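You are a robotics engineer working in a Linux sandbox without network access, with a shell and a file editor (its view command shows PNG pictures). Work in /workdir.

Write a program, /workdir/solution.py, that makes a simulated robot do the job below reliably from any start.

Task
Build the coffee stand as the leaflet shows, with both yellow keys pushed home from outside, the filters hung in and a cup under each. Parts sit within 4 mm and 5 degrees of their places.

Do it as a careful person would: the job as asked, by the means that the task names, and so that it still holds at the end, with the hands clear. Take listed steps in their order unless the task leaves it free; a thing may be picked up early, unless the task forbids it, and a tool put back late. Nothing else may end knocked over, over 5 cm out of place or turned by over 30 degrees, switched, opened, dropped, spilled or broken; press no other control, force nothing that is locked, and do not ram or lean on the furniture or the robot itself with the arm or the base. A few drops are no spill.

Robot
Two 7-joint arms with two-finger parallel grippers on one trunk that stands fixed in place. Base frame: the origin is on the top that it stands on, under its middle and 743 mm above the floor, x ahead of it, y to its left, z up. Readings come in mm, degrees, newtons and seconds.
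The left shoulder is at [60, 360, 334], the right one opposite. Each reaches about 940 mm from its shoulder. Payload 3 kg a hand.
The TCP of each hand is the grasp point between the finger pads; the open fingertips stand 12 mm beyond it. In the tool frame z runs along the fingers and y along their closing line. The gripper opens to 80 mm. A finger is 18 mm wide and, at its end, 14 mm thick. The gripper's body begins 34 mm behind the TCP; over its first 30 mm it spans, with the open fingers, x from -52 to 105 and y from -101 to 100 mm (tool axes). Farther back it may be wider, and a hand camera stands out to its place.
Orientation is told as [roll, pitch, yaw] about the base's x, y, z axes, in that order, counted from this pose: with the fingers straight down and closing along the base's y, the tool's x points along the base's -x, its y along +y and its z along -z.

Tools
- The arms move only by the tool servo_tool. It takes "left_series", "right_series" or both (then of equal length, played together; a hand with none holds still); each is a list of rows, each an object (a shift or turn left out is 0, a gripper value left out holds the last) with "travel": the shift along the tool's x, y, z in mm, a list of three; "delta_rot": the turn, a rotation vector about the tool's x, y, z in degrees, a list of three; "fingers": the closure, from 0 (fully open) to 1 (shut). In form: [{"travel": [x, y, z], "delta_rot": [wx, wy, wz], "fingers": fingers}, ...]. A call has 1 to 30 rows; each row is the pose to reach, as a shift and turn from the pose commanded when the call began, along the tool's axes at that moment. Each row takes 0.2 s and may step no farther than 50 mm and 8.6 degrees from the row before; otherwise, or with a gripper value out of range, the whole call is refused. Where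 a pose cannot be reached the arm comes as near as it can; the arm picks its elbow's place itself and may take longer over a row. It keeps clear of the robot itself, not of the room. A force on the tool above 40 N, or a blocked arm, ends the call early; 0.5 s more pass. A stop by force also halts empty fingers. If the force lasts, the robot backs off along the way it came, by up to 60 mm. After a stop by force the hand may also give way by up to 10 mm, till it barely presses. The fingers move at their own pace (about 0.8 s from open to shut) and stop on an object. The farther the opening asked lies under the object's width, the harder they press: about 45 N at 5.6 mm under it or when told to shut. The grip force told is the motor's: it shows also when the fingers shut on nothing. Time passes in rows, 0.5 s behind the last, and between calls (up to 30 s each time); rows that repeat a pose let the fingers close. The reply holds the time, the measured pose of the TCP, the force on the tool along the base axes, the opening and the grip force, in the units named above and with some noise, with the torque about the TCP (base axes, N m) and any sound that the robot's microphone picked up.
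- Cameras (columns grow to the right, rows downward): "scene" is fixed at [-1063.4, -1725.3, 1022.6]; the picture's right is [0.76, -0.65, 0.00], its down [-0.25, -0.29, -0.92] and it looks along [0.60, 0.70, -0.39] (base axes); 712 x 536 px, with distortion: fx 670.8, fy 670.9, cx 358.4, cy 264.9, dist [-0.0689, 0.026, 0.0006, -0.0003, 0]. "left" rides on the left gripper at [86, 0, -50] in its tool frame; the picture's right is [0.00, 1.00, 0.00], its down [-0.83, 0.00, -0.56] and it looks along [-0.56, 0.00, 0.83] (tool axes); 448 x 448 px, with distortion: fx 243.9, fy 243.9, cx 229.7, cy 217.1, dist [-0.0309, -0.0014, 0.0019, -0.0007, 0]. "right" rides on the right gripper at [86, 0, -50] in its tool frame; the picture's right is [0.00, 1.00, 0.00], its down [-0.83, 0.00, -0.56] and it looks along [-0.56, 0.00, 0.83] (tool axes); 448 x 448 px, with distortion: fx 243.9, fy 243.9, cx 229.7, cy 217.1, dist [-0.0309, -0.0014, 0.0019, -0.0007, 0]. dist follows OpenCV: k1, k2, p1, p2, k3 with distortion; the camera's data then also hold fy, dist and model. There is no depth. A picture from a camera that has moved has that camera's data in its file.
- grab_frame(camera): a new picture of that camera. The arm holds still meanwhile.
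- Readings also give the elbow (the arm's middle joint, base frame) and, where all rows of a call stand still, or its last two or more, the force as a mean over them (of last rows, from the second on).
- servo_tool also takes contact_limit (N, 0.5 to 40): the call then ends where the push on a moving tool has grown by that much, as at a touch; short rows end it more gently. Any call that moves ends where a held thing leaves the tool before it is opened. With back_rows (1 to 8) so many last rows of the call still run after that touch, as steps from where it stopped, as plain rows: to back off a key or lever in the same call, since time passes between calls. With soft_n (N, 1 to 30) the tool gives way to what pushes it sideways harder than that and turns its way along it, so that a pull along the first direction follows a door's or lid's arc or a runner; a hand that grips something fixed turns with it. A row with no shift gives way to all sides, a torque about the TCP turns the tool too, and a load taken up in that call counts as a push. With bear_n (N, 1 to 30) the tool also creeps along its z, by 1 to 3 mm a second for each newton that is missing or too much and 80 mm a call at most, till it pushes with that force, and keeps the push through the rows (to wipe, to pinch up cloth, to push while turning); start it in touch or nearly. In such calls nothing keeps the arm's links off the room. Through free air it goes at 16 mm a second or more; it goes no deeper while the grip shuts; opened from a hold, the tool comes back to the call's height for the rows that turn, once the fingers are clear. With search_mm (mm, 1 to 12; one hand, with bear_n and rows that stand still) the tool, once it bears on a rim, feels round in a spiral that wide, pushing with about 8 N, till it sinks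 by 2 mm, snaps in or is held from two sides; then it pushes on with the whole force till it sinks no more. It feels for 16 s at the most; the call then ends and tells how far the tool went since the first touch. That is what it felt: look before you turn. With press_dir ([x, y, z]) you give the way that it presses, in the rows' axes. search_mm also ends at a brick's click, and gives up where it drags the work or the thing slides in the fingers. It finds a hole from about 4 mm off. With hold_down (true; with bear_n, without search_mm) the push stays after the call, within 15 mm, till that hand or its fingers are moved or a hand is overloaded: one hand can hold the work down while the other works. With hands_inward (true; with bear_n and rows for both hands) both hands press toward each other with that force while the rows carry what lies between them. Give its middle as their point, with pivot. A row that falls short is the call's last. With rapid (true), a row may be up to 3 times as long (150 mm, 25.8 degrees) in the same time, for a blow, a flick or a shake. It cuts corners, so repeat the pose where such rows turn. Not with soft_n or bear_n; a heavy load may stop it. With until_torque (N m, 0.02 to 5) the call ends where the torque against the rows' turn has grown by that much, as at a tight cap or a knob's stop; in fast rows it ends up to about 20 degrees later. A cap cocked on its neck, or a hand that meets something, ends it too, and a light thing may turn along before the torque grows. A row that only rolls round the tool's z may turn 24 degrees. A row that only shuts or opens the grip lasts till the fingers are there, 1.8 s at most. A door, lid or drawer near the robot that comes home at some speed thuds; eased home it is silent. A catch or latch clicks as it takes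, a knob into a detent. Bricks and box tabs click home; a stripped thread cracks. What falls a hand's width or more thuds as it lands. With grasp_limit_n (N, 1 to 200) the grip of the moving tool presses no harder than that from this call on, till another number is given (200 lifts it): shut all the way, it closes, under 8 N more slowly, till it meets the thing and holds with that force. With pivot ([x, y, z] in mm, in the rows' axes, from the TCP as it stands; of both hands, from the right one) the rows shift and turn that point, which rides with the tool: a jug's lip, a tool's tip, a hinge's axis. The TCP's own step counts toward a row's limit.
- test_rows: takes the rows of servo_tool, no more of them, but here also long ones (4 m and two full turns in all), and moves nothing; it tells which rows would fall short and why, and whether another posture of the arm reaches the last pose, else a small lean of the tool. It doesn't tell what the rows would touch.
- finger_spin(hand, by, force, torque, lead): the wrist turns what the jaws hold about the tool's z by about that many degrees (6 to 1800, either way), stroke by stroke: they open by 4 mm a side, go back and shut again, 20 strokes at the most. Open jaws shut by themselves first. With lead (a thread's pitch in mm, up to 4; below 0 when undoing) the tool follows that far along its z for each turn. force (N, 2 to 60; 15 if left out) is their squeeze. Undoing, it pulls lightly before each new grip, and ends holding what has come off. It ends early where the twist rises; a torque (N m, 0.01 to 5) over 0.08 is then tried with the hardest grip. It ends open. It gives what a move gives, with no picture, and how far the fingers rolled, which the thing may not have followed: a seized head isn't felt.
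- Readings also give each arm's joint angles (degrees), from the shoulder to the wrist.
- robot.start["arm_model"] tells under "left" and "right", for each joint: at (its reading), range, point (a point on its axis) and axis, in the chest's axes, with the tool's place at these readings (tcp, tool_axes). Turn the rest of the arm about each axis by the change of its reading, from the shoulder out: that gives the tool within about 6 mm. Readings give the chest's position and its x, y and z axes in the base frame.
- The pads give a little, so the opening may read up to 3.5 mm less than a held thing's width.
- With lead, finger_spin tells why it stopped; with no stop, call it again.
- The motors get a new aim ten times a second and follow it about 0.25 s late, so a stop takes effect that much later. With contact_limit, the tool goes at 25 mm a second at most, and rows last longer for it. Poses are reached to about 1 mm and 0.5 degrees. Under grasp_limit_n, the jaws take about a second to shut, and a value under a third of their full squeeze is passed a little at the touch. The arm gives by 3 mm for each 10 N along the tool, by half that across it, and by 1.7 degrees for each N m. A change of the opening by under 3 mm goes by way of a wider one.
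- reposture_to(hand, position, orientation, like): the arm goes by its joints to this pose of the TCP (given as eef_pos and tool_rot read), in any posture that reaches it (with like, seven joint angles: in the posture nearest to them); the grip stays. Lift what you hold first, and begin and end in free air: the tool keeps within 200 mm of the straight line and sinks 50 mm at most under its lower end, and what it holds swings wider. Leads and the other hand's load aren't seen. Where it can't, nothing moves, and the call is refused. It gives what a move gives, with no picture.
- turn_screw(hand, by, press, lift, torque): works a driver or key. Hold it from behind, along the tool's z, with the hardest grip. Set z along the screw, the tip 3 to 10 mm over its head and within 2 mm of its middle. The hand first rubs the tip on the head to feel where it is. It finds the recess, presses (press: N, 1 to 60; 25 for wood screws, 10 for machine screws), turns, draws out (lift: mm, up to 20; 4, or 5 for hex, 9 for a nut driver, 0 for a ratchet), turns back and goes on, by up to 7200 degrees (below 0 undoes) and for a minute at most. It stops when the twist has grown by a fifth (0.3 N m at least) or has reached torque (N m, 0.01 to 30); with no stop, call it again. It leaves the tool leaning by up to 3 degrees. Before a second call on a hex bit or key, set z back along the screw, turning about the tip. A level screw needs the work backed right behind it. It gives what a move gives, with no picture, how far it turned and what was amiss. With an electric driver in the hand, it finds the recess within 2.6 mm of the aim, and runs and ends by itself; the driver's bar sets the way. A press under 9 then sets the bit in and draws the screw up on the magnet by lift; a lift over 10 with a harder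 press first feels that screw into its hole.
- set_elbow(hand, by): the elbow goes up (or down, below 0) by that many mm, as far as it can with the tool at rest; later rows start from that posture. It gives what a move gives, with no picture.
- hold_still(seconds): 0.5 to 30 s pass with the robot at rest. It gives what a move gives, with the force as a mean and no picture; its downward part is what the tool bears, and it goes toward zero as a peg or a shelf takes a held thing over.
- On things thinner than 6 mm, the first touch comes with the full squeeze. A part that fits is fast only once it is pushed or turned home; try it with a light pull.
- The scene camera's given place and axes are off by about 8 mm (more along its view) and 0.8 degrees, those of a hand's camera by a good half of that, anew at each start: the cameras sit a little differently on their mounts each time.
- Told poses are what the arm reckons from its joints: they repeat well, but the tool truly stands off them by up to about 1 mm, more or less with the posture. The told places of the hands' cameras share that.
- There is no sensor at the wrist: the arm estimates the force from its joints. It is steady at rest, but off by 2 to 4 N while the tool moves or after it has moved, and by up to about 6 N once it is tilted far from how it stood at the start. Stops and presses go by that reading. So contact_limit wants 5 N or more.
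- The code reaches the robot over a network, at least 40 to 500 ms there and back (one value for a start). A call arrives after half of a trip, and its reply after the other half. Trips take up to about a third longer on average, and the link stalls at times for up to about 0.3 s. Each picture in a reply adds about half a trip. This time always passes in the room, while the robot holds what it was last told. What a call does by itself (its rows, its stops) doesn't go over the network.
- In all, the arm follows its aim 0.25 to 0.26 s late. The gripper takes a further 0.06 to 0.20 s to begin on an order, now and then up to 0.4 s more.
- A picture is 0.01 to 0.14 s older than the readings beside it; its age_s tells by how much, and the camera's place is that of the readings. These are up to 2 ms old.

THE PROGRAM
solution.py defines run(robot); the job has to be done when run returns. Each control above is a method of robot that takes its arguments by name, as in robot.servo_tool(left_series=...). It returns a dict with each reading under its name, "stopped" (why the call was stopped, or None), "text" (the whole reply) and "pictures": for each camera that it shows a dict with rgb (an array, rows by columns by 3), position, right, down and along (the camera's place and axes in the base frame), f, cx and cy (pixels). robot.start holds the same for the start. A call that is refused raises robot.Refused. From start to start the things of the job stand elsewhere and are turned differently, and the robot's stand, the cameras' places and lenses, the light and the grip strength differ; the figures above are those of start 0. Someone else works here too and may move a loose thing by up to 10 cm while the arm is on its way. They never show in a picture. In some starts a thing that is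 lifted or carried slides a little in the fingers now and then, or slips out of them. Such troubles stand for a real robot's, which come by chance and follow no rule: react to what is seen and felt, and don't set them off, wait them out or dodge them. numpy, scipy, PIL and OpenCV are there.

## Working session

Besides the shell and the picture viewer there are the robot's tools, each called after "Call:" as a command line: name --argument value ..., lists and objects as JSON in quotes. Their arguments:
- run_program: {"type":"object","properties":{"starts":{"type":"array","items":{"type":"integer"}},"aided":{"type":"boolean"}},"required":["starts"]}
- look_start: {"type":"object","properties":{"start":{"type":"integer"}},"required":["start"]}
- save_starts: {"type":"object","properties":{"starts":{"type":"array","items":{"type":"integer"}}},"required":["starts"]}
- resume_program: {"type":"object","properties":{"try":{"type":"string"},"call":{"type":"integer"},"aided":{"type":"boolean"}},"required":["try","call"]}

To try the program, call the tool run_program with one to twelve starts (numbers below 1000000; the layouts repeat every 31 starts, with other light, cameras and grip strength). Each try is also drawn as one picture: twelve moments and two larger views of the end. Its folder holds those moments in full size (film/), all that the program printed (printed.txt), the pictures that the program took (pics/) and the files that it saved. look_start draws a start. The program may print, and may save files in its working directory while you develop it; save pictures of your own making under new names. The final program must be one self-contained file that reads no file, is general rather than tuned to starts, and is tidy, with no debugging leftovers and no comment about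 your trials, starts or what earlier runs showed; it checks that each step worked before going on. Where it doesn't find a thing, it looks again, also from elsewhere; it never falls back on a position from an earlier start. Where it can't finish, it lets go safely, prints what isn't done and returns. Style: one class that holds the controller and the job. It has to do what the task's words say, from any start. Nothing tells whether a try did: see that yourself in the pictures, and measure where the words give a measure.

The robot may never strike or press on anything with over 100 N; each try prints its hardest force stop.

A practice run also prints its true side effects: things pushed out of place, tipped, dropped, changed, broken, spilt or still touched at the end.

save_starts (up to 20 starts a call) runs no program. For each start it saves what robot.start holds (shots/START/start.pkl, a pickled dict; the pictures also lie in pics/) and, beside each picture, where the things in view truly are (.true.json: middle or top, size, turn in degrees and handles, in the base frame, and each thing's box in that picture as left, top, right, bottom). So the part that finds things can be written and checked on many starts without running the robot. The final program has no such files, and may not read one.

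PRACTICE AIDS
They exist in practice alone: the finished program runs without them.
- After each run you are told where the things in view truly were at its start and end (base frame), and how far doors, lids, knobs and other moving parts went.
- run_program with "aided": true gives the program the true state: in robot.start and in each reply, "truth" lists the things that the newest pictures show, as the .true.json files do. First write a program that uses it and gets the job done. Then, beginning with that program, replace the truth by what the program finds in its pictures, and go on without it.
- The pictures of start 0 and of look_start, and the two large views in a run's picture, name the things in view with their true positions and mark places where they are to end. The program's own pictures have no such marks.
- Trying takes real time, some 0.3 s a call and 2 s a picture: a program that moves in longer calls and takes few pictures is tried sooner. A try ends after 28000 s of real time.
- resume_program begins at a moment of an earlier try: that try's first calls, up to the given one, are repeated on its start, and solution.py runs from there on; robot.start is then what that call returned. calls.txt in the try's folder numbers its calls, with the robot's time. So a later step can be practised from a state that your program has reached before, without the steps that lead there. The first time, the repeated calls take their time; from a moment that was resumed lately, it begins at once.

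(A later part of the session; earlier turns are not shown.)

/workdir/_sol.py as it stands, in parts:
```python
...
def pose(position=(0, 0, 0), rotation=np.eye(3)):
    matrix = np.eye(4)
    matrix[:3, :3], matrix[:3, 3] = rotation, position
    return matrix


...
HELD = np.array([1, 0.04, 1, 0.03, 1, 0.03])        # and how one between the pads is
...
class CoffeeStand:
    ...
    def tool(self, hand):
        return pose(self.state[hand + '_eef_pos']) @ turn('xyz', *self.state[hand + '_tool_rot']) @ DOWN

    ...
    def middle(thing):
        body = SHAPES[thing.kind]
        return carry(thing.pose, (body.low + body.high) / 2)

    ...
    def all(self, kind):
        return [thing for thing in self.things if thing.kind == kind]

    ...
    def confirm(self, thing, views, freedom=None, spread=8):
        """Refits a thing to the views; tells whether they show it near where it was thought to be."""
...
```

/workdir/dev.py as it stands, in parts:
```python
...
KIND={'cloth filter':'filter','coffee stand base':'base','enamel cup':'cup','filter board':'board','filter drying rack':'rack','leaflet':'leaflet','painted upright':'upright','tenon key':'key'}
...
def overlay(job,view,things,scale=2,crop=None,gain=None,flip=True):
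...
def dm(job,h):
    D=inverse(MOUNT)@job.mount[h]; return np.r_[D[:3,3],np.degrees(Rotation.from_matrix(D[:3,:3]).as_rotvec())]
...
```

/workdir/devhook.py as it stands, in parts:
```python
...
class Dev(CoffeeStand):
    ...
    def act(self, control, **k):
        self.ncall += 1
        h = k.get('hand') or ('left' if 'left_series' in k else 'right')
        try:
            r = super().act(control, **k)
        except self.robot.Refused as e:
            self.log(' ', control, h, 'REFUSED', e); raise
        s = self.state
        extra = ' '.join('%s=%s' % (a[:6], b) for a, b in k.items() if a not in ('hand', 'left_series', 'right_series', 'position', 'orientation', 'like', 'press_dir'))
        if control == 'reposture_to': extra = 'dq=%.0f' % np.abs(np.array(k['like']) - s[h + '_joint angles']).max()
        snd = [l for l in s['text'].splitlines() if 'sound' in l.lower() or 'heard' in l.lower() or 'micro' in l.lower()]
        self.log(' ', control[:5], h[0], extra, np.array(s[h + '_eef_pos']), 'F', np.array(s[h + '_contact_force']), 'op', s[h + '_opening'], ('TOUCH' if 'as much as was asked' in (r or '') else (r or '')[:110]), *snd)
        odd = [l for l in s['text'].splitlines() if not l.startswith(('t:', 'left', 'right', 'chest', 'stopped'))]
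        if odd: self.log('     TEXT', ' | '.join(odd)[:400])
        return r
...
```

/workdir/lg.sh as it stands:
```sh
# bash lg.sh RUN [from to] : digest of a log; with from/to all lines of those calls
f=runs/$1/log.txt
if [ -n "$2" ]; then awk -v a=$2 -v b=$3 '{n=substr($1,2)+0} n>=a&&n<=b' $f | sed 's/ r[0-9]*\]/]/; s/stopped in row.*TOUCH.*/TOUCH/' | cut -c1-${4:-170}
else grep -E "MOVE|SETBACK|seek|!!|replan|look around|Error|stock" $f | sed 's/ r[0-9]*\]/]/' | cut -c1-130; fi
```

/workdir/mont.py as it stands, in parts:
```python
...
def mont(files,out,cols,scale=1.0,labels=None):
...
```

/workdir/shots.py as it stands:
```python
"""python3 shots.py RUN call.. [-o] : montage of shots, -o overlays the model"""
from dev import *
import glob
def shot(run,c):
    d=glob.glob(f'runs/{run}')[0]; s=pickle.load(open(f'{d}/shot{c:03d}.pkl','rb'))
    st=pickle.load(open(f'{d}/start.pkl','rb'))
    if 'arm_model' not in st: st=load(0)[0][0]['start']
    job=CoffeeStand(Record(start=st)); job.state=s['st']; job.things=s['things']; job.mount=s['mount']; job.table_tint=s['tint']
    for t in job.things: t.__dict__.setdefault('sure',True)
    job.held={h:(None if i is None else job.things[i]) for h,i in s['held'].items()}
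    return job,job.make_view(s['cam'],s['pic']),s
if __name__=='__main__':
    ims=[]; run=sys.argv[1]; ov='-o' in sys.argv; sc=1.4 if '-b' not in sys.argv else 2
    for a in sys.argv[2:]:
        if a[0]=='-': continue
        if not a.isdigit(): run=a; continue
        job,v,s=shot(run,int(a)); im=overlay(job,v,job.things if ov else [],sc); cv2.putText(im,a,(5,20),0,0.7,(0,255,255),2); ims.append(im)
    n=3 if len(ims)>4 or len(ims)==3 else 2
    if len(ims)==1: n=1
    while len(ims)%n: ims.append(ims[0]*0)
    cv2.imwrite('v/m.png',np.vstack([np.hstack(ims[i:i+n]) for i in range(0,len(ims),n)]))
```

View /workdir/v/a.png

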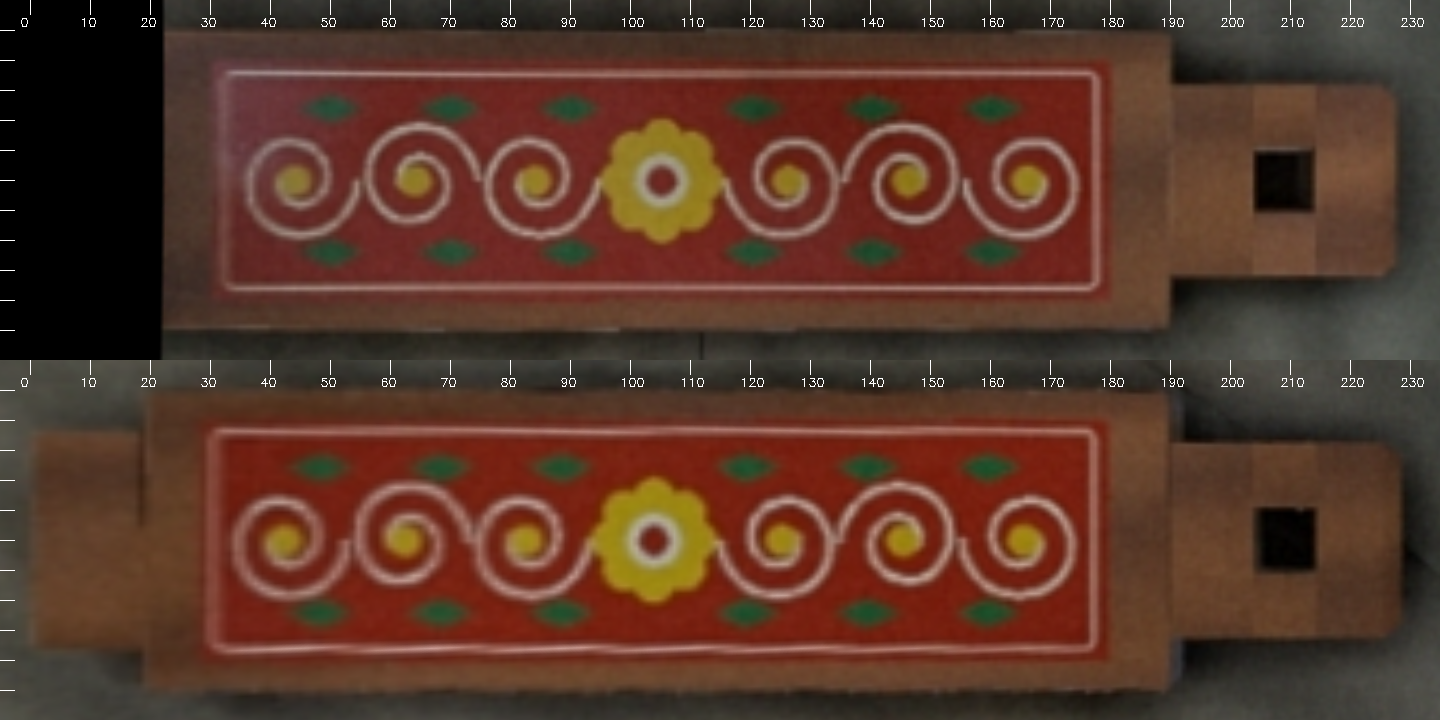

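View /workdir/v/m.png

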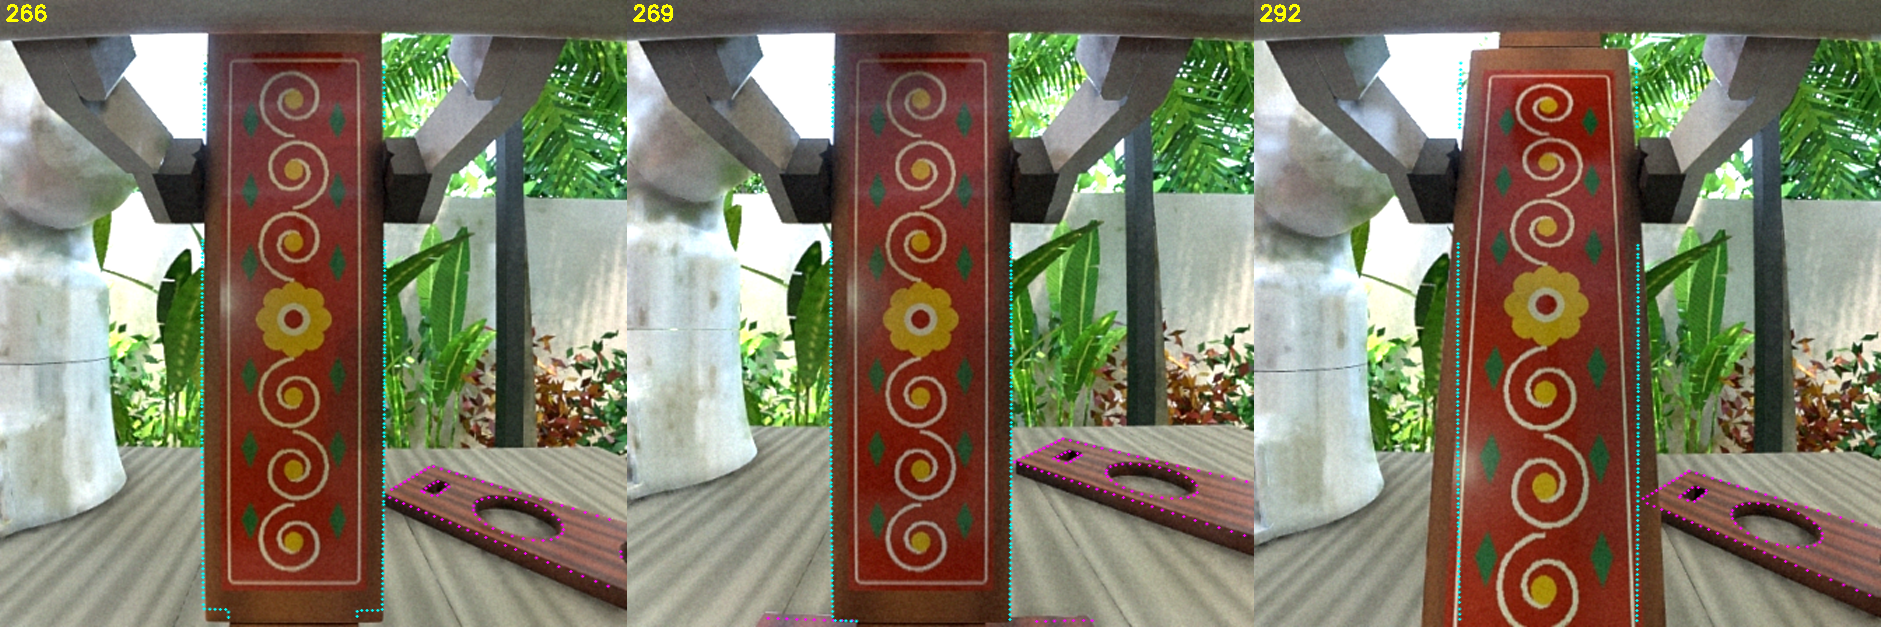

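```bash
cd /workdir && cat > t26.py <<'E'
from shots import *
run=sys.argv[1]
for c in map(int,sys.argv[2:]):
    job,v,s=shot(run,c); h=s['cam']; t=job.held[h]
    print(c,'before',job.middle(t),t.pose[:3,0]*100,t.pose[:3,2]*100); job.confirm(t,[v],HELD); print('   after',job.middle(t),t.pose[:3,0]*100,t.pose[:3,2]*100,'tip',t.pose[:3,3],t.match,[x for x in s['truth'] if KIND[x['name']]==t.kind], dm(job,h))
E
python3 t26.py 016_start21 266 269; bash lg.sh 016_start21 249 265 | grep -v repos; bash lg.sh 016_start21 308 337 | grep -E "plug|confirm|stand"; grep -h "plug short" runs/016*/log.txt | grep -v "start21" | cut -c1-80 | grep -v "r[0-9]*\] plug short (.*) 20" | head -40
```

```text
266 before [322.86 110.58 194.2 ] [ -0.1   0.  100. ] [  -0.32 -100.     -0.  ]
   after [322.99 111.85 190.16] [ -0.38   0.73 100.  ] [ -0.83 -99.99   0.73] tip [323.42 111.02  76.17] 0.9259122273568331 [{'name': 'painted upright', 'centre': [322.0, -139.0, 124.0], 'size': [14.0, 50.0, 228.0], 'yaw': -90.0, 'tilt': 0, 'foot_top_z': [10.0, 238.0]}, {'name': 'painted upright', 'centre': [323.0, 109.0, 189.0], 'size': [14.0, 50.0, 228.0], 'yaw': 90.0, 'tilt': 1, 'foot_top_z': [75.0, 303.0]}] [-3.23  3.13 -0.89 -0.2   0.05 -0.18]
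269 before [322.11 111.86 155.94] [  0.2    0.03 100.  ] [   0.05 -100.      0.03]
   after [322.11 111.84 155.54] [  0.21  -0.08 100.  ] [   0.01 -100.     -0.08] tip [321.87 111.92  41.54] 0.9280261633531103 [{'name': 'painted upright', 'centre': [322.0, -139.0, 124.0], 'size': [14.0, 50.0, 228.0], 'yaw': -90.0, 'tilt': 0, 'foot_top_z': [10.0, 238.0]}, {'name': 'painted upright', 'centre': [322.0, 109.0, 155.0], 'size': [14.0, 50.0, 228.0], 'yaw': 90.0, 'tilt': 0, 'foot_top_z': [41.0, 269.0]}] [-3.23  3.13 -0.89 -0.2   0.05 -0.18]
[249 415s]   look r
[249 415s] stand [('ba', 0.69, 104)] [-0.3 -0.1] 0.2
[249 415s] confirm upright 0.9 214 [4.3 1. ]
[249 415s] sits upright True 2.6 1.0
[249 415s]     truth [([322.0, -139.0, 124.0], -90.0, 0), ([524.0, -711.0, 7.0], 54.0, 90)] [([322.0, -14.0, 15.0], -90.0)] mine [([321.5, -141.4, 124.5], 98), ([524.4, -
[249 415s] set upright True [0.3 0.1]
[249 415s]     truth [([322.0, -139.0, 124.0], -90.0, 0), ([524.0, -711.0, 7.0], 54.0, 90)] [([322.0, -14.0, 15.0], -90.0)] mine [([322.1, -138.8, 124.0], -118), ([524.4,
[249 415s] CHECKPOINT 249
[249 415s] MOVE upright right to 1 True [322.3 111.2  10. ] cost 4.4 w 50
[255 427s]   look r
[255 427s] confirm upright 0.94 259 [0.5 0.1]
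[256 428s]   servo r  [ 553.4 -671.4   49.6] F [-0.4  1.2 -0.7] op 73.8 
[257 431s]   servo r contac=7 [ 539.3 -688.4   17.1] F [0.2 1.2 0.3] op 73.8 
[258 433s]   servo r  [ 539.3 -688.1   16.9] F [ 0.1  1.3 -0.9] op 49.7 
[259 434s]   servo r contac=25 [ 539.2 -688.5   26.7] F [-0.7  0.6 -2. ] op 49.7 
[260 436s]   servo r  [ 538.8 -688.4  106.9] F [-1.3  0.8 -1.3] op 49.7 
[308 536s] confirm upright 0.89 212 [3.4 0.2]
[315 549s] confirm upright 0.87 247 [1.7 0.2]
[325 568s] confirm upright 0.92 194 [1.5 0.2]
[325 568s] stand [('ba', 0.0, 0)] [0. 0.] 0.0
[328 570s] confirm upright 0.92 195 [0.  0.2]
[328 570s] stand [('ba', 0.46, 32)] [0.1 0.3] 0.1
[330 573s] plug short (0, 0) 20.59
[332 577s] plug short (2.2, 0) 0.61
[333 578s] plug short after press 0.81 [0.1 2.8 0.8]
[337 583s] stand [('ba', 0.66, 54)] [0.1 0.2] 0.1
[337 583s] confirm upright 0.93 225 [2.8 0.6]
[154 253s r411] plug short (0, 0) 0.63
[155 255s r414] plug short after press 0.25 [ 0.1 -0.8  0.3]
[183 298s r488] plug short (0, 0) 0.74
[184 299s r491] plug short after press 0.31 [0.4 0.5 0.3]
[260 415s r676] plug short (0, 0) -0.15
[261 417s r680] plug short after press -0.25 [ 0.5 -1.  -0.3]
[129 216s r340] plug short (0, 0) -1.43
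[130 218s r342] plug short after press -1.69 [-0.2  0.1 -1.7]
[158 261s r414] plug short (0, 0) 0.46
[159 263s r419] plug short after press 0.3 [ 0.4 -0.2  0.3]
[238 400s r628] plug short (2.2, 0) 19.91
[240 402s r632] plug short (-2.2, 0) 19.41
[242 405s r636] plug short (0, 2.2) 19.04
[244 408s r642] plug short (0, -2.2) -0.32
[245 410s r645] plug short after press -1.92 [ 0.6 -0.1 -1.9]
[288 507s r816] plug short after press 17.25 [ 0.8  8.8 17.3]
[332 577s r936] plug short (2.2, 0) 0.61
[333 578s r939] plug short after press 0.81 [0.1 2.8 0.8]
[410 700s r1117] plug short (0, 0) -0.19
[411 702s r1120] plug short after press -0.59 [ 1.  -1.2 -0.6]
[227 379s r584] plug short (0, 0) 17.0
[229 381s r587] plug short (2.2, 0) 17.22
[231 384s r591] plug short (-2.2, 0) 16.6
[233 386s r594] plug short (0, 2.2) 17.1
[235 389s r599] plug short (0, -2.2) -2.58
[236 391s r601] plug short after press -2.73 [ 0.6 -0.4 -2.7]
[264 433s r662] plug short (0, 0) 19.68
[266 436s r668] plug short (2.2, 0) 19.87
[268 439s r674] plug short (-2.2, 0) 0.24
[269 441s r676] plug short after press -1.03 [-0.2 -3.  -1. ]
[345 553s r865] plug short (0, 0) -1.03
[346 554s r869] plug short after press -1.33 [ 1.  -1.6 -1.3]
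```

```bash
cd /workdir && bash lg.sh 016_start17 168 348 190 | grep -vE "repos|  look|CHECKP|stand \[" | cut -c1-175 | head -110
```

```text
[168 279s]   servo r  [ 292.6 -691.9  459.1] F [-0.5  1.2 -0.8] op 79.6 
[168 279s]      TEXT stops so far: 1, the hardest at 40 N
[169 281s]      TEXT stops so far: 1, the hardest at 40 N
[170 281s] confirm cup 0.77 262 [0.4 0.3]
[171 283s]   servo r  [ 591.5 -359.    82. ] F [-0.2 -0.5 -0.9] op 79.6 
[171 283s]      TEXT stops so far: 1, the hardest at 40 N
[172 285s]   servo r contac=7 [ 591.6 -359.2   41.4] F [ 1.  -0.2  0.4] op 79.6 
[172 285s]      TEXT stops so far: 1, the hardest at 40 N
[173 287s]   servo r  [ 591.7 -359.2   41.5] F [0.4 0.  2. ] op 54.0 
[173 287s]      TEXT stops so far: 1, the hardest at 40 N
[174 288s]   servo r contac=25 [ 591.  -358.7   51.3] F [ 1.3  0.  -1.7] op 54.0 
[174 288s]      TEXT stops so far: 1, the hardest at 40 N
[177 294s]   servo r  [ 592.  -359.9  131.9] F [-0.2 -0.1 -1.2] op 53.6 
[177 294s]      TEXT stops so far: 1, the hardest at 40 N
[177 294s] SETBACK the cup slipped out of the fingers
[178 296s]   servo r  [ 591.9 -360.   131.9] F [-0.2 -0.5 -2.2] op 79.7 
[178 296s]      TEXT stops so far: 1, the hardest at 40 N
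[179 297s]      TEXT stops so far: 1, the hardest at 40 N
[181 300s]      TEXT stops so far: 1, the hardest at 40 N
[183 302s]      TEXT stops so far: 1, the hardest at 40 N
[184 305s]      TEXT stops so far: 1, the hardest at 40 N
[185 306s]   servo l  [292.8 691.7 458.5] F [ 1.5 -0.8  0.6] op 79.6 
[185 306s]      TEXT stops so far: 1, the hardest at 40 N
[186 309s]      TEXT stops so far: 1, the hardest at 40 N
[187 311s]      TEXT stops so far: 1, the hardest at 40 N
[188 313s]      TEXT stops so far: 1, the hardest at 40 N
[189 313s] confirm cup 0.15 441 [16.8  5.5]
[189 313s] seek cup True [ 616.4 -419.2   22.8] [-0.5  0.8 -0. ] 0.49 False
[189 313s]     truth [([446.0, 6.0, 29.0], 3.0, 0), ([636.0, -421.0, 21.0], -2.0, 88)] [([322.0, -8.0, 15.0], -90.0)] mine [([446.4, 5.5, 28.9], 3), ([616.4, -419.2, 22.8], 17
[189 313s] MOVE cup left to -1 True [323.  -60.1  27. ] cost 1.5 w 55.5
[190 325s]      TEXT stops so far: 1, the hardest at 40 N
[191 327s]      TEXT stops so far: 1, the hardest at 40 N
[192 329s]      TEXT stops so far: 1, the hardest at 40 N
[193 330s]      TEXT stops so far: 1, the hardest at 40 N
[194 330s] confirm cup 0.7 248 [2.1 0.7]
[195 332s]   servo l  [426.6  -2.5  80.5] F [ 0.3 -1.  -0.7] op 79.6 
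[195 332s]      TEXT stops so far: 1, the hardest at 40 N
[196 334s]   servo l contac=7 [433.8   3.8  42. ] F [ 2.1 -0.2  1.1] op 79.6 
[196 334s]      TEXT stops so far: 1, the hardest at 40 N
[197 336s]   servo l  [434.    4.5  42.1] F [ 2.3 -0.5  0.7] op 53.8 
[197 336s]      TEXT stops so far: 1, the hardest at 40 N
[198 337s]   servo l contac=25 [433.8   4.2  52.3] F [-0.4 -0.3 -1.6] op 53.8 
[198 337s]      TEXT stops so far: 1, the hardest at 40 N
[199 339s]   servo l  [434.1   4.6 132. ] F [ 2.1 -0.2 -1.4] op 53.8 
[199 339s]      TEXT stops so far: 1, the hardest at 40 N
[200 341s]      TEXT stops so far: 1, the hardest at 40 N
[201 342s]      TEXT stops so far: 1, the hardest at 40 N
[202 344s]      TEXT stops so far: 1, the hardest at 40 N
[203 346s]      TEXT stops so far: 1, the hardest at 40 N
[204 346s] confirm cup 0.69 285 [5.3 2.8]
[205 347s]   servo l  [325.5 -58.  138.4] F [ 1.3 -0.8  0.7] op 53.3 
[205 347s]      TEXT stops so far: 1, the hardest at 40 N
[206 349s]   servo l  [325.7 -58.   81.3] F [2.2 1.3 0.7] op 53.3 
[206 349s]      TEXT stops so far: 1, the hardest at 40 N
[207 349s] confirm cup 0.75 285 [0. 0.]
[208 350s]   servo l  [326.2 -56.9  82.9] F [1.4 0.9 0.8] op 53.3 
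[208 350s]      TEXT stops so far: 1, the hardest at 40 N
[209 352s]   servo l contac=6 [326.1 -58.5  70. ] F [ 0.7 -0.6  1.6] op 53.3 TOUCH
[209 352s]      TEXT stops so far: 1, the hardest at 40 N
[209 352s] down short 2.69
[210 353s]   servo l  [326.1 -58.1  69.9] F [ 0.5 -0.1  1.5] op 79.2 
[210 353s]      TEXT stops so far: 1, the hardest at 40 N
[211 355s]   servo l  [330.5 -54.5  94.9] F [ 1.2 -1.   1.5] op 79.2 
[211 355s]      TEXT stops so far: 1, the hardest at 40 N
[212 356s]   servo l  [339.7 -45.5 157.5] F [-0.4 -2.1  1.2] op 79.2 
[212 356s]      TEXT stops so far: 1, the hardest at 40 N
[213 356s] confirm cup 0.88 248 [4.1 5.4]
[213 356s] sits cup True 3.0 5.4
[213 356s]     truth [([312.0, -58.0, 56.0], 176.0, 0), ([636.0, -421.0, 21.0], -2.0, 88)] [([322.0, -8.0, 15.0], -90.0)] mine [([315.5, -58.3, 56.7], 176), ([616.4, -419.2, 2
[213 356s] set cup False [3.9 5.5]
[213 356s]     truth [([312.0, -58.0, 56.0], 176.0, 0), ([636.0, -421.0, 21.0], -2.0, 88)] [([322.0, -8.0, 15.0], -90.0)] mine [([315.5, -58.3, 56.7], 176), ([616.4, -419.2, 2
[214 358s]      TEXT stops so far: 1, the hardest at 40 N
[215 360s]      TEXT stops so far: 1, the hardest at 40 N
[217 362s]      TEXT stops so far: 1, the hardest at 40 N
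[218 364s]      TEXT stops so far: 1, the hardest at 40 N
[220 365s]      TEXT stops so far: 1, the hardest at 40 N
[221 368s]      TEXT stops so far: 1, the hardest at 40 N
[222 371s]      TEXT stops so far: 1, the hardest at 40 N
[223 373s]      TEXT stops so far: 1, the hardest at 40 N
[224 375s]      TEXT stops so far: 1, the hardest at 40 N
[225 375s] confirm cup 0.76 441 [2.6 4.2]
[225 375s] sits cup True 2.8 4.2
[225 375s]     truth [([312.0, -58.0, 56.0], 176.0, 0), ([636.0, -421.0, 21.0], -2.0, 88)] [([322.0, -8.0, 15.0], -90.0)] mine [([313.5, -58.9, 58.0], 176), ([616.4, -419.2, 2
[225 375s] seek cup True [312.6 -60.2  55.9] [-0. -0.  1.] 0.76 True
[225 375s]     truth [([312.0, -58.0, 56.0], 176.0, 0), ([636.0, -421.0, 21.0], -2.0, 88)] [([322.0, -8.0, 15.0], -90.0)] mine [([312.6, -60.2, 55.9], -180), ([616.4, -419.2, 
[225 375s] MOVE cup right to None False [ 579.3 -386.6    7.7] cost 7.1 w 55.5
[226 379s]      TEXT stops so far: 1, the hardest at 40 N
[227 382s]      TEXT stops so far: 1, the hardest at 40 N
[228 382s] confirm cup 0.46 199 [0.6 0.1]
[229 384s]   servo r  [ 625.4 -376.1   58.4] F [-1.8  1.6  0. ] op 79.7 
[229 384s]      TEXT stops so far: 1, the hardest at 40 N
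[230 386s]   servo r contac=7 [ 625.7 -404.1   30.8] F [ 0.8  2.5 -0.3] op 79.7 
[230 386s]      TEXT stops so far: 1, the hardest at 40 N
[231 388s]   servo r  [ 625.7 -403.9   30.8] F [ 0.3  1.5 -1.1] op 53.1 
[231 388s]      TEXT stops so far: 1, the hardest at 40 N
[232 389s]   servo r contac=25 [ 625.8 -404.2   40.7] F [ 0.9  0.2 -3.6] op 53.1 
[232 389s]      TEXT stops so far: 1, the hardest at 40 N
[233 391s]   servo r  [ 625.1 -402.9  121.1] F [ 1.2  0.5 -4.1] op 53.1 
[233 391s]      TEXT stops so far: 1, the hardest at 40 N
[234 393s]      TEXT stops so far: 1, the hardest at 40 N
[235 395s]      TEXT stops so far: 1, the hardest at 40 N
[236 397s]      TEXT stops so far: 1, the hardest at 40 N
[237 397s] confirm cup 0.76 170 [4.2 3.7]
[238 398s]   servo r  [ 568.3 -390.   144.9] F [-0.2 -0.7 -1.7] op 53.1 
[238 398s]      TEXT stops so far: 1, the hardest at 40 N
[239 400s]   servo r  [ 567.3 -389.2   78.9] F [ 1.3 -1.6  0.5] op 53.1 
[239 400s]      TEXT stops so far: 1, the hardest at 40 N
[240 402s]   servo r contac=6 [ 567.8 -388.6   53.1] F [ 1.5 -0.9 -1.6] op 53.1 TOUCH
[240 402s]      TEXT stops so far: 1, the hardest at 40 N
[240 402s] down short -1.4
```

```bash
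cd /workdir && sed -i "s/if not l.startswith(('t:', 'left', 'right', 'chest', 'stopped'))/if not l.startswith(('t:', 'left', 'right', 'chest', 'stopped', 'stops so'))/" devhook.py && sed -i 's/if \[ -n "$2" \]; then awk/if [ -n "$2" ]; then grep -v "TEXT stops so" $f | awk/; s/n>=a&&n<=b'"'"' $f/n>=a\&\&n<=b'"'"'/' lg.sh && cat lg.sh && bash lg.sh 016_start17 256 348 190 | grep -vE "repos|CHECKP|stand \[" | cut -c1-165 | head -70; ls runs/016_start17/shot1[78]* runs/016_start17/shot[23]*  | xargs -n1 basename | tr '\n' ' '
```

```text
# bash lg.sh RUN [from to] : digest of a log; with from/to all lines of those calls
f=runs/$1/log.txt
if [ -n "$2" ]; then grep -v "TEXT stops so" $f | awk -v a=$2 -v b=$3 '{n=substr($1,2)+0} n>=a&&n<=b' | sed 's/ r[0-9]*\]/]/; s/stopped in row.*TOUCH.*/TOUCH/' | cut -c1-${4:-170}
else grep -E "MOVE|SETBACK|seek|!!|replan|look around|Error|stock" $f | sed 's/ r[0-9]*\]/]/' | cut -c1-130; fi
[256 425s]   look l
[256 425s] confirm cup 0.5 465 [ 0.2 96.6]
[256 425s] seek cup True [ 578.9 -381.    28.9] [-0. -0. -1.] 0.68 False
[256 425s]     truth [([312.0, -58.0, 56.0], 176.0, 0), ([578.0, -381.0, 29.0], 134.0, 180)] [([322.0, -8.0, 15.0], -90.0)] mine [([312.6, -60.2, 55.9], -180), ([578
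[256 425s] MOVE cup right to None False [ 590.4 -386.5   44.8] cost 19.9 w 55.5
[262 444s]   look r
[262 444s] confirm cup 0.53 123 [0.5 0. ]
[263 445s]   servo r  [ 593.4 -418.3   71.9] F [ 0.  -1.9  0.5] op 79.0 
[264 448s]   servo r contac=7 [ 586.6 -391.2   44. ] F [ 0.9 -1.8  0.2] op 79.0 
[265 450s]   servo r  [ 586.6 -391.2   43.9] F [ 0.9 -1.7  0.7] op 53.5 
[266 451s]   servo r contac=25 [ 586.8 -390.5   53. ] F [ 0.4 -1.8 -2.4] op 53.5 
[267 453s]   servo r  [ 586.2 -391.7  134.9] F [ 0.5 -2.3 -1.7] op 53.5 
[270 456s]   look r
[270 456s] confirm cup 0.65 138 [1.1 1.2]
[271 458s]   servo r  [ 593.2 -400.5  133.1] F [ 0.5  0.6 -3.2] op 53.5 
[272 460s]   servo r  [ 593.5 -399.5   67.7] F [ 0.   0.8 -0.8] op 53.5 
[273 462s]   servo r contac=6 [ 593.2 -399.8   43. ] F [ 1.7  0.1 -1.1] op 53.5 TOUCH
[273 462s] down short 0.35
[274 463s]   servo r  [ 593.3 -399.8   43. ] F [ 1.9 -0.3 -0.3] op 79.6 
[275 464s]   servo r  [ 599.5 -388.2   64.2] F [ 0.7  0.6 -2.5] op 79.6 
[276 466s]   servo r  [ 616.2 -357.2  119.1] F [ 0.4 -0.8 -2.6] op 79.6 
[277 466s]   look r
[277 466s] confirm cup 0.67 166 [8.  3.4]
[277 466s] set cup True [18.2 20.3]
[277 466s]     truth [([312.0, -58.0, 56.0], 176.0, 0), ([583.0, -408.0, 21.0], -174.0, 88)] [([322.0, -8.0, 15.0], -90.0)] mine [([312.6, -60.2, 55.9], -180), ([583
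[277 466s] MOVE cup right to None False [ 572.2 -429.9    7.7] cost 5.9 w 55.5
[281 474s]   look r
[281 474s] confirm cup 0.7 196 [0.3 0.5]
[282 476s]   servo r  [ 599.3 -450.7   58.9] F [-1.  -3.   0.8] op 79.6 
[283 478s]   servo r contac=7 [ 593.7 -422.1   30.1] F [ 0.5 -1.5  0.5] op 79.6 
[284 480s]   servo r  [ 594.4 -422.6   30.4] F [-0.9 -0.8  0.8] op 54.4 
[285 481s]   servo r contac=25 [ 594.1 -422.5   40.8] F [-0.2 -1.1 -1.3] op 54.4 
[286 483s]   servo r  [ 594.  -423.3  119.9] F [ 0.3 -1.6 -2.1] op 54.4 
[290 490s]   servo r  [ 574.6 -421.   127.9] F [ 1.2 -1.3 -0.9] op 54.4 
[290 490s] SETBACK the cup slipped out of the fingers
[291 492s]   servo r  [ 574.5 -421.   127.8] F [ 1.  -1.5 -0.2] op 79.9 
[293 493s]   look r
[296 498s]   look r
[302 511s]   look l
[302 511s] confirm cup 0.07 336 [0.8 0.1]
[308 528s]   look r
[311 532s]   look r
[316 543s]   look l
[316 543s] confirm cup 0.08 569 [0.5 0.1]
[316 543s] seek cup False [ 569.  -419.9   38.6] [-0.8 -0.1  0.6] 0.08 False
[316 543s]     truth [([312.0, -58.0, 56.0], 176.0, 0), ([514.0, -95.0, 21.0], 73.0, 88)] [([322.0, -8.0, 15.0], -90.0)] mine [([312.6, -60.2, 55.9], -180), ([569.0,
[318 552s]   look l
[321 555s]   look l
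[324 560s]   look l
[326 562s]   look l
[331 571s]   look r
[333 574s]   look r
[336 578s]   look r
[338 580s]   look r
[341 583s]   look r
[344 587s]   look r
[346 589s]   look r
[348 592s]   look r
[348 592s] stock [('base', array([323.,  -8.,  15.]), 0.73), ('board', array([361., 209.,   7.]), 0.93), ('rack', array([ 280., -383.,   50.]), 0.74), ('leaflet', ar
[348 592s] SETBACK no way to put a cup in its place
[348 592s] SETBACK no way to put a cup in its place
[348 592s] SETBACK no way to put a cup in its place
[348 592s] SETBACK no way to put a cup in its place
[348 592s] SETBACK no way to put a cup in its place
[348 592s] SETBACK no way to put a cup in its place
[348 592s] SETBACK no way to put a cup in its place
[348 592s] SETBACK no way to put a cup in its place
[348 592s] SETBACK no way to put a cup in its place
[348 592s] SETBACK no way to put a cup in its place
[348 592s] SETBACK no way to put a cup in its place
shot170.pkl shot180.pkl shot182.pkl shot189.pkl shot204.pkl shot207.pkl shot213.pkl shot216.pkl shot219.pkl shot225.pkl shot228.pkl shot237.pkl shot244.pkl shot246.pkl shot248.pkl shot256.pkl shot262.pkl shot270.pkl shot277.pkl shot281.pkl shot293.pkl shot296.pkl shot302.pkl shot308.pkl shot311.pkl shot316.pkl shot318.pkl shot321.pkl shot324.pkl shot326.pkl shot331.pkl shot333.pkl shot336.pkl shot338.pkl shot341.pkl shot344.pkl shot346.pkl shot348.pkl 
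```

```bash
cd /workdir && cat > t27.py <<'E'
"""t27.py RUN kind call.. : crops around the true thing, with the model"""
from shots import *
run,kind=sys.argv[1:3]; ims=[]
for a in sys.argv[3:]:
    job,v,s=shot(run,int(a)); T=[t for t in s['truth'] or [] if KIND[t['name']]==kind and t['tilt']>20] or [t for t in s['truth'] or [] if KIND[t['name']]==kind]
    if not T: ims.append(np.zeros((420,420,3),np.uint8)); continue
    c=min((t['centre'] for t in T),key=lambda c:np.linalg.norm(c-v.tool[:3,3]))
    im=overlay(job,v,job.all(kind) if int(a)%1==0 and '-n' not in sys.argv else [],3,(c,70)); cv2.putText(im,a,(5,20),0,0.7,(0,255,255),2); ims.append(im)
mont(ims,'v/m.png',4)
E
python3 t27.py 016_start17 cup 180 182 189 228 237 281 308 316; grep "^\[348.*stock" runs/016_start17/log.txt | cut -c1-900
```

```text
[348 592s r915] stock [('base', array([323.,  -8.,  15.]), 0.73), ('board', array([361., 209.,   7.]), 0.93), ('rack', array([ 280., -383.,   50.]), 0.74), ('leaflet', array([646.,  14., 131.]), 0.87), ('cup', array([313., -60.,  56.]), 0.76), ('upright', array([322., 117., 124.]), 0.91), ('upright', array([ 323., -133.,  124.]), 0.9), ('filter', array([ 186., -521.,   18.]), 0.77), ('filter', array([ 338., -405.,   64.]), 0.77), ('key', array([522., 449.,  11.]), 0.78), ('key', array([421., 105.,  11.]), 0.79), ('cup', array([ 506., -112.,   23.]), 0.68)] [array([670., 290.,  20.]), array([ 110., -790.,   20.]), array([650., 570.,  20.]), array([130., 450.,  20.])]
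```

View /workdir/v/m.png

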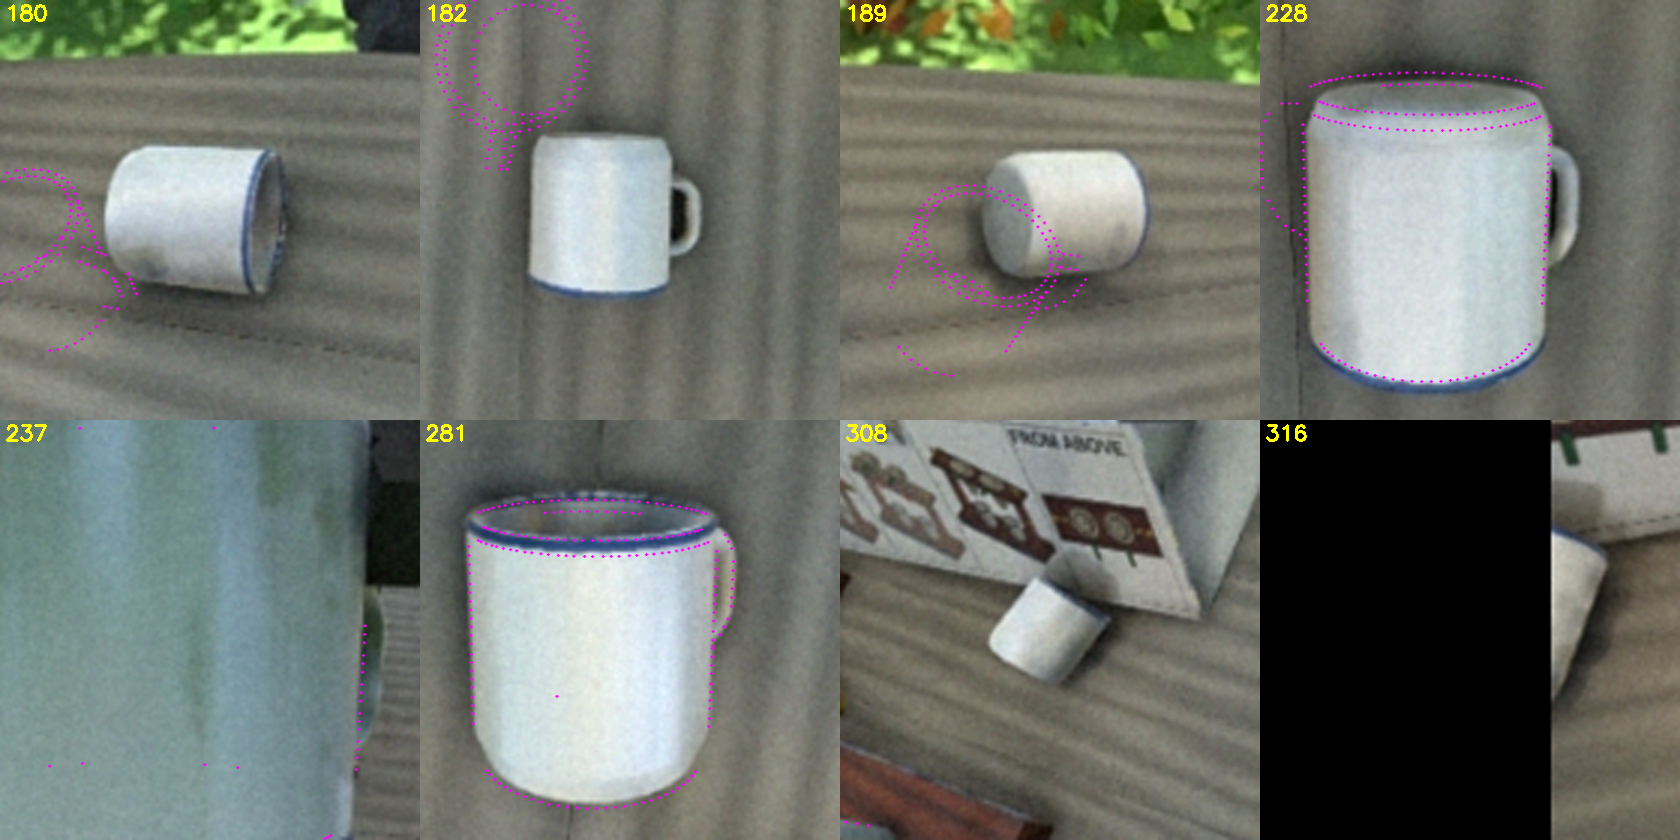

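```bash
cd /workdir && bash lg.sh 016_start1 350 381 200 | grep -vE "repos|CHECKP|stand \[|  look" | cut -c1-200; echo; bash lg.sh 016_start7 436 462 200 | grep -vE "repos|CHECKP|stand \[|  look" | cut -c1-170; python3 shots.py 016_start1 363 366 372 016_start7 447 450 462 -o
```

```text
[350 575s]   servo r  [ -72.2 -727.3   97.8] F [ 0.8  2.6 -0.4] op 30.0 
[352 576s]   servo r  [ -50.  -689.5  102.4] F [-0.1 -0.3 -0.8] op 30.0 
[352 576s] confirm filter 0.69 743 [2.5 3.5]
[353 577s]   servo r  [ -31.3 -691.8   61. ] F [-0.8  1.9 -0.4] op 30.0 
[354 580s]   servo r contac=7 [ -19.  -695.9   24.3] F [ 0.9  1.3 -0.1] op 30.0 
[355 581s]   servo r  [ -19.  -695.9   24.3] F [ 0.7  1.2 -0.1] op 12.4 
[356 582s]   servo r contac=25 [ -18.8 -695.9   34.1] F [ 2.2  1.8 -2.9] op 12.4 
[357 584s]   servo r  [ -20.1 -695.1  132. ] F [ 1.2  1.2 -1.3] op 12.4 
[363 593s] confirm filter 0.49 541 [2.3 2.4]
[363 593s] !! in-hand search 0.49 [0. 0.]
[364 595s]   servo r  [263.8 -96.  350.6] F [-1.2 -0.9 -0.2] op 12.4 
[365 597s]   servo r  [263.6 -96.3 284.9] F [-1.1 -0.8  0. ] op 12.4 
[366 597s] confirm filter 0.49 561 [2.1 3.8]
[366 597s] !! in-hand search 0.49 [0. 0.]
[367 599s]   servo r  [263.7 -96.4 286. ] F [-0.8 -0.9 -1.3] op 12.4 
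[368 601s]   servo r contac=6 [263.5 -96.2 249.2] F [-4.  -1.4  0.2] op 12.4 TOUCH
[368 601s] down short 23.66
[369 603s]   servo r  [263.4 -96.4 285.2] F [-0.8 -0.9 -0.2] op 12.4 
[370 605s]   servo r  [263.3 -97.4 351.1] F [-0.4 -1.1 -0.4] op 12.4 
[370 605s] SETBACK holding something is in the way of the filter
[372 606s] confirm filter 0.58 550 [1.7 3.8]
[372 606s] !! in-hand search 0.58 [1.7 3.8]
[373 608s]   servo r  [262.9 -99.9 350.5] F [-1.9 -1.9 -1.7] op 12.4 
[374 610s]   servo r  [262.9 -99.9 285.4] F [-1.7 -1.8  1. ] op 12.4 
[375 610s] confirm filter 0.57 550 [0.  0.2]
[375 610s] !! in-hand search 0.57 [0.  0.2]
[376 612s]   servo r  [ 263.  -100.   285.6] F [-1.4 -1.3  0.6] op 12.4 
[377 615s]   servo r contac=6 [262.7 -99.6 225.4] F [-2.5 -0.5 -0.3] op 12.4 TOUCH
[377 615s] down short -0.2
[378 616s]   servo r  [262.7 -99.6 225.4] F [-2.7 -0.4  0.1] op 30.4 
[379 618s]   servo r  [261.5 -76.  235.5] F [-2.2 -1.4 -1.1] op 30.4 
[380 619s]   servo r  [258.1 -17.3 261.9] F [-1.1 -2.3 -0.3] op 30.4 
[381 619s] confirm filter 0.58 339 [1.7 2.4]
[381 619s] sits filter True 0.7 2.4
[381 619s]     truth [([308.0, -105.0, 179.0], -176.0, 0), ([291.0, -680.0, 17.0], -6.0, 72)] [([340.0, -51.0, 15.0], -90.0)] mine [([306.6, -103.3, 179.3], -178), ([291.4, -678.9, 17.4], -6)]
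[381 619s] set filter True [0. 0.]
[381 619s]     truth [([308.0, -105.0, 179.0], -176.0, 0), ([291.0, -680.0, 17.0], -6.0, 72)] [([340.0, -51.0, 15.0], -90.0)] mine [([306.5, -103.1, 178.6], 180), ([291.4, -678.9, 17.4], -6)]
[381 619s] MOVE filter right to 1 False [340.2   0.7 214. ] cost 6.3 w 13.5

[436 696s]   servo r  [ 577.9 -742.1  107.2] F [0.8 1.3 0.4] op 30.0 
[438 697s]   servo r  [ 562.  -700.   103.6] F [ 0.2 -0.9  0.6] op 30.0 
[438 697s] confirm filter 0.67 741 [1.5 1.5]
[439 698s]   servo r  [ 549.3 -711.6   58.1] F [0.3 0.2 0. ] op 30.0 
[440 701s]   servo r contac=7 [ 537.8 -719.1   20.3] F [0.3 1.  1.2] op 30.0 
[441 702s]   servo r  [ 538.1 -718.9   20.4] F [-0.3  0.8  1.5] op 12.9 
[442 703s]   servo r contac=25 [ 537.9 -718.8   30.7] F [-0.4 -0.2  0.3] op 12.5 
[443 705s]   servo r  [ 538.4 -718.6  127.8] F [ 0.3  0.1 -1.2] op 12.5 
[447 712s] confirm filter 0.59 522 [1.5 1.4]
[447 712s] !! in-hand search 0.59 [1.5 1.4]
[448 713s]   servo r  [252.9 -64.3 348.4] F [ 3.9 -0.8  1.5] op 12.5 
[449 715s]   servo r  [252.3 -63.6 284.5] F [ 3.9 -0.2  2.5] op 12.5 
[450 715s] confirm filter 0.57 518 [0.1 0.4]
[450 715s] !! in-hand search 0.57 [0.1 0.4]
[451 717s]   servo r  [252.4 -63.8 283.3] F [ 3.6 -1.5  2.2] op 12.5 
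[452 719s]   servo r contac=6 [252.1 -64.  245.7] F [ 3.2 -0.9  0.4] op 12.5 TOUCH
[452 719s] down short 21.6
[453 721s]   servo r  [252.3 -64.1 283.9] F [ 2.6 -0.7  0. ] op 12.5 
[454 723s]   servo r  [252.6 -67.6 349.5] F [ 4.6 -1.3  0. ] op 12.5 
[454 723s] SETBACK holding something is in the way of the filter
[462 739s] confirm filter 0.51 524 [1.3 5.5]
[462 739s] !! in-hand search 0.51 [0. 0.]
```

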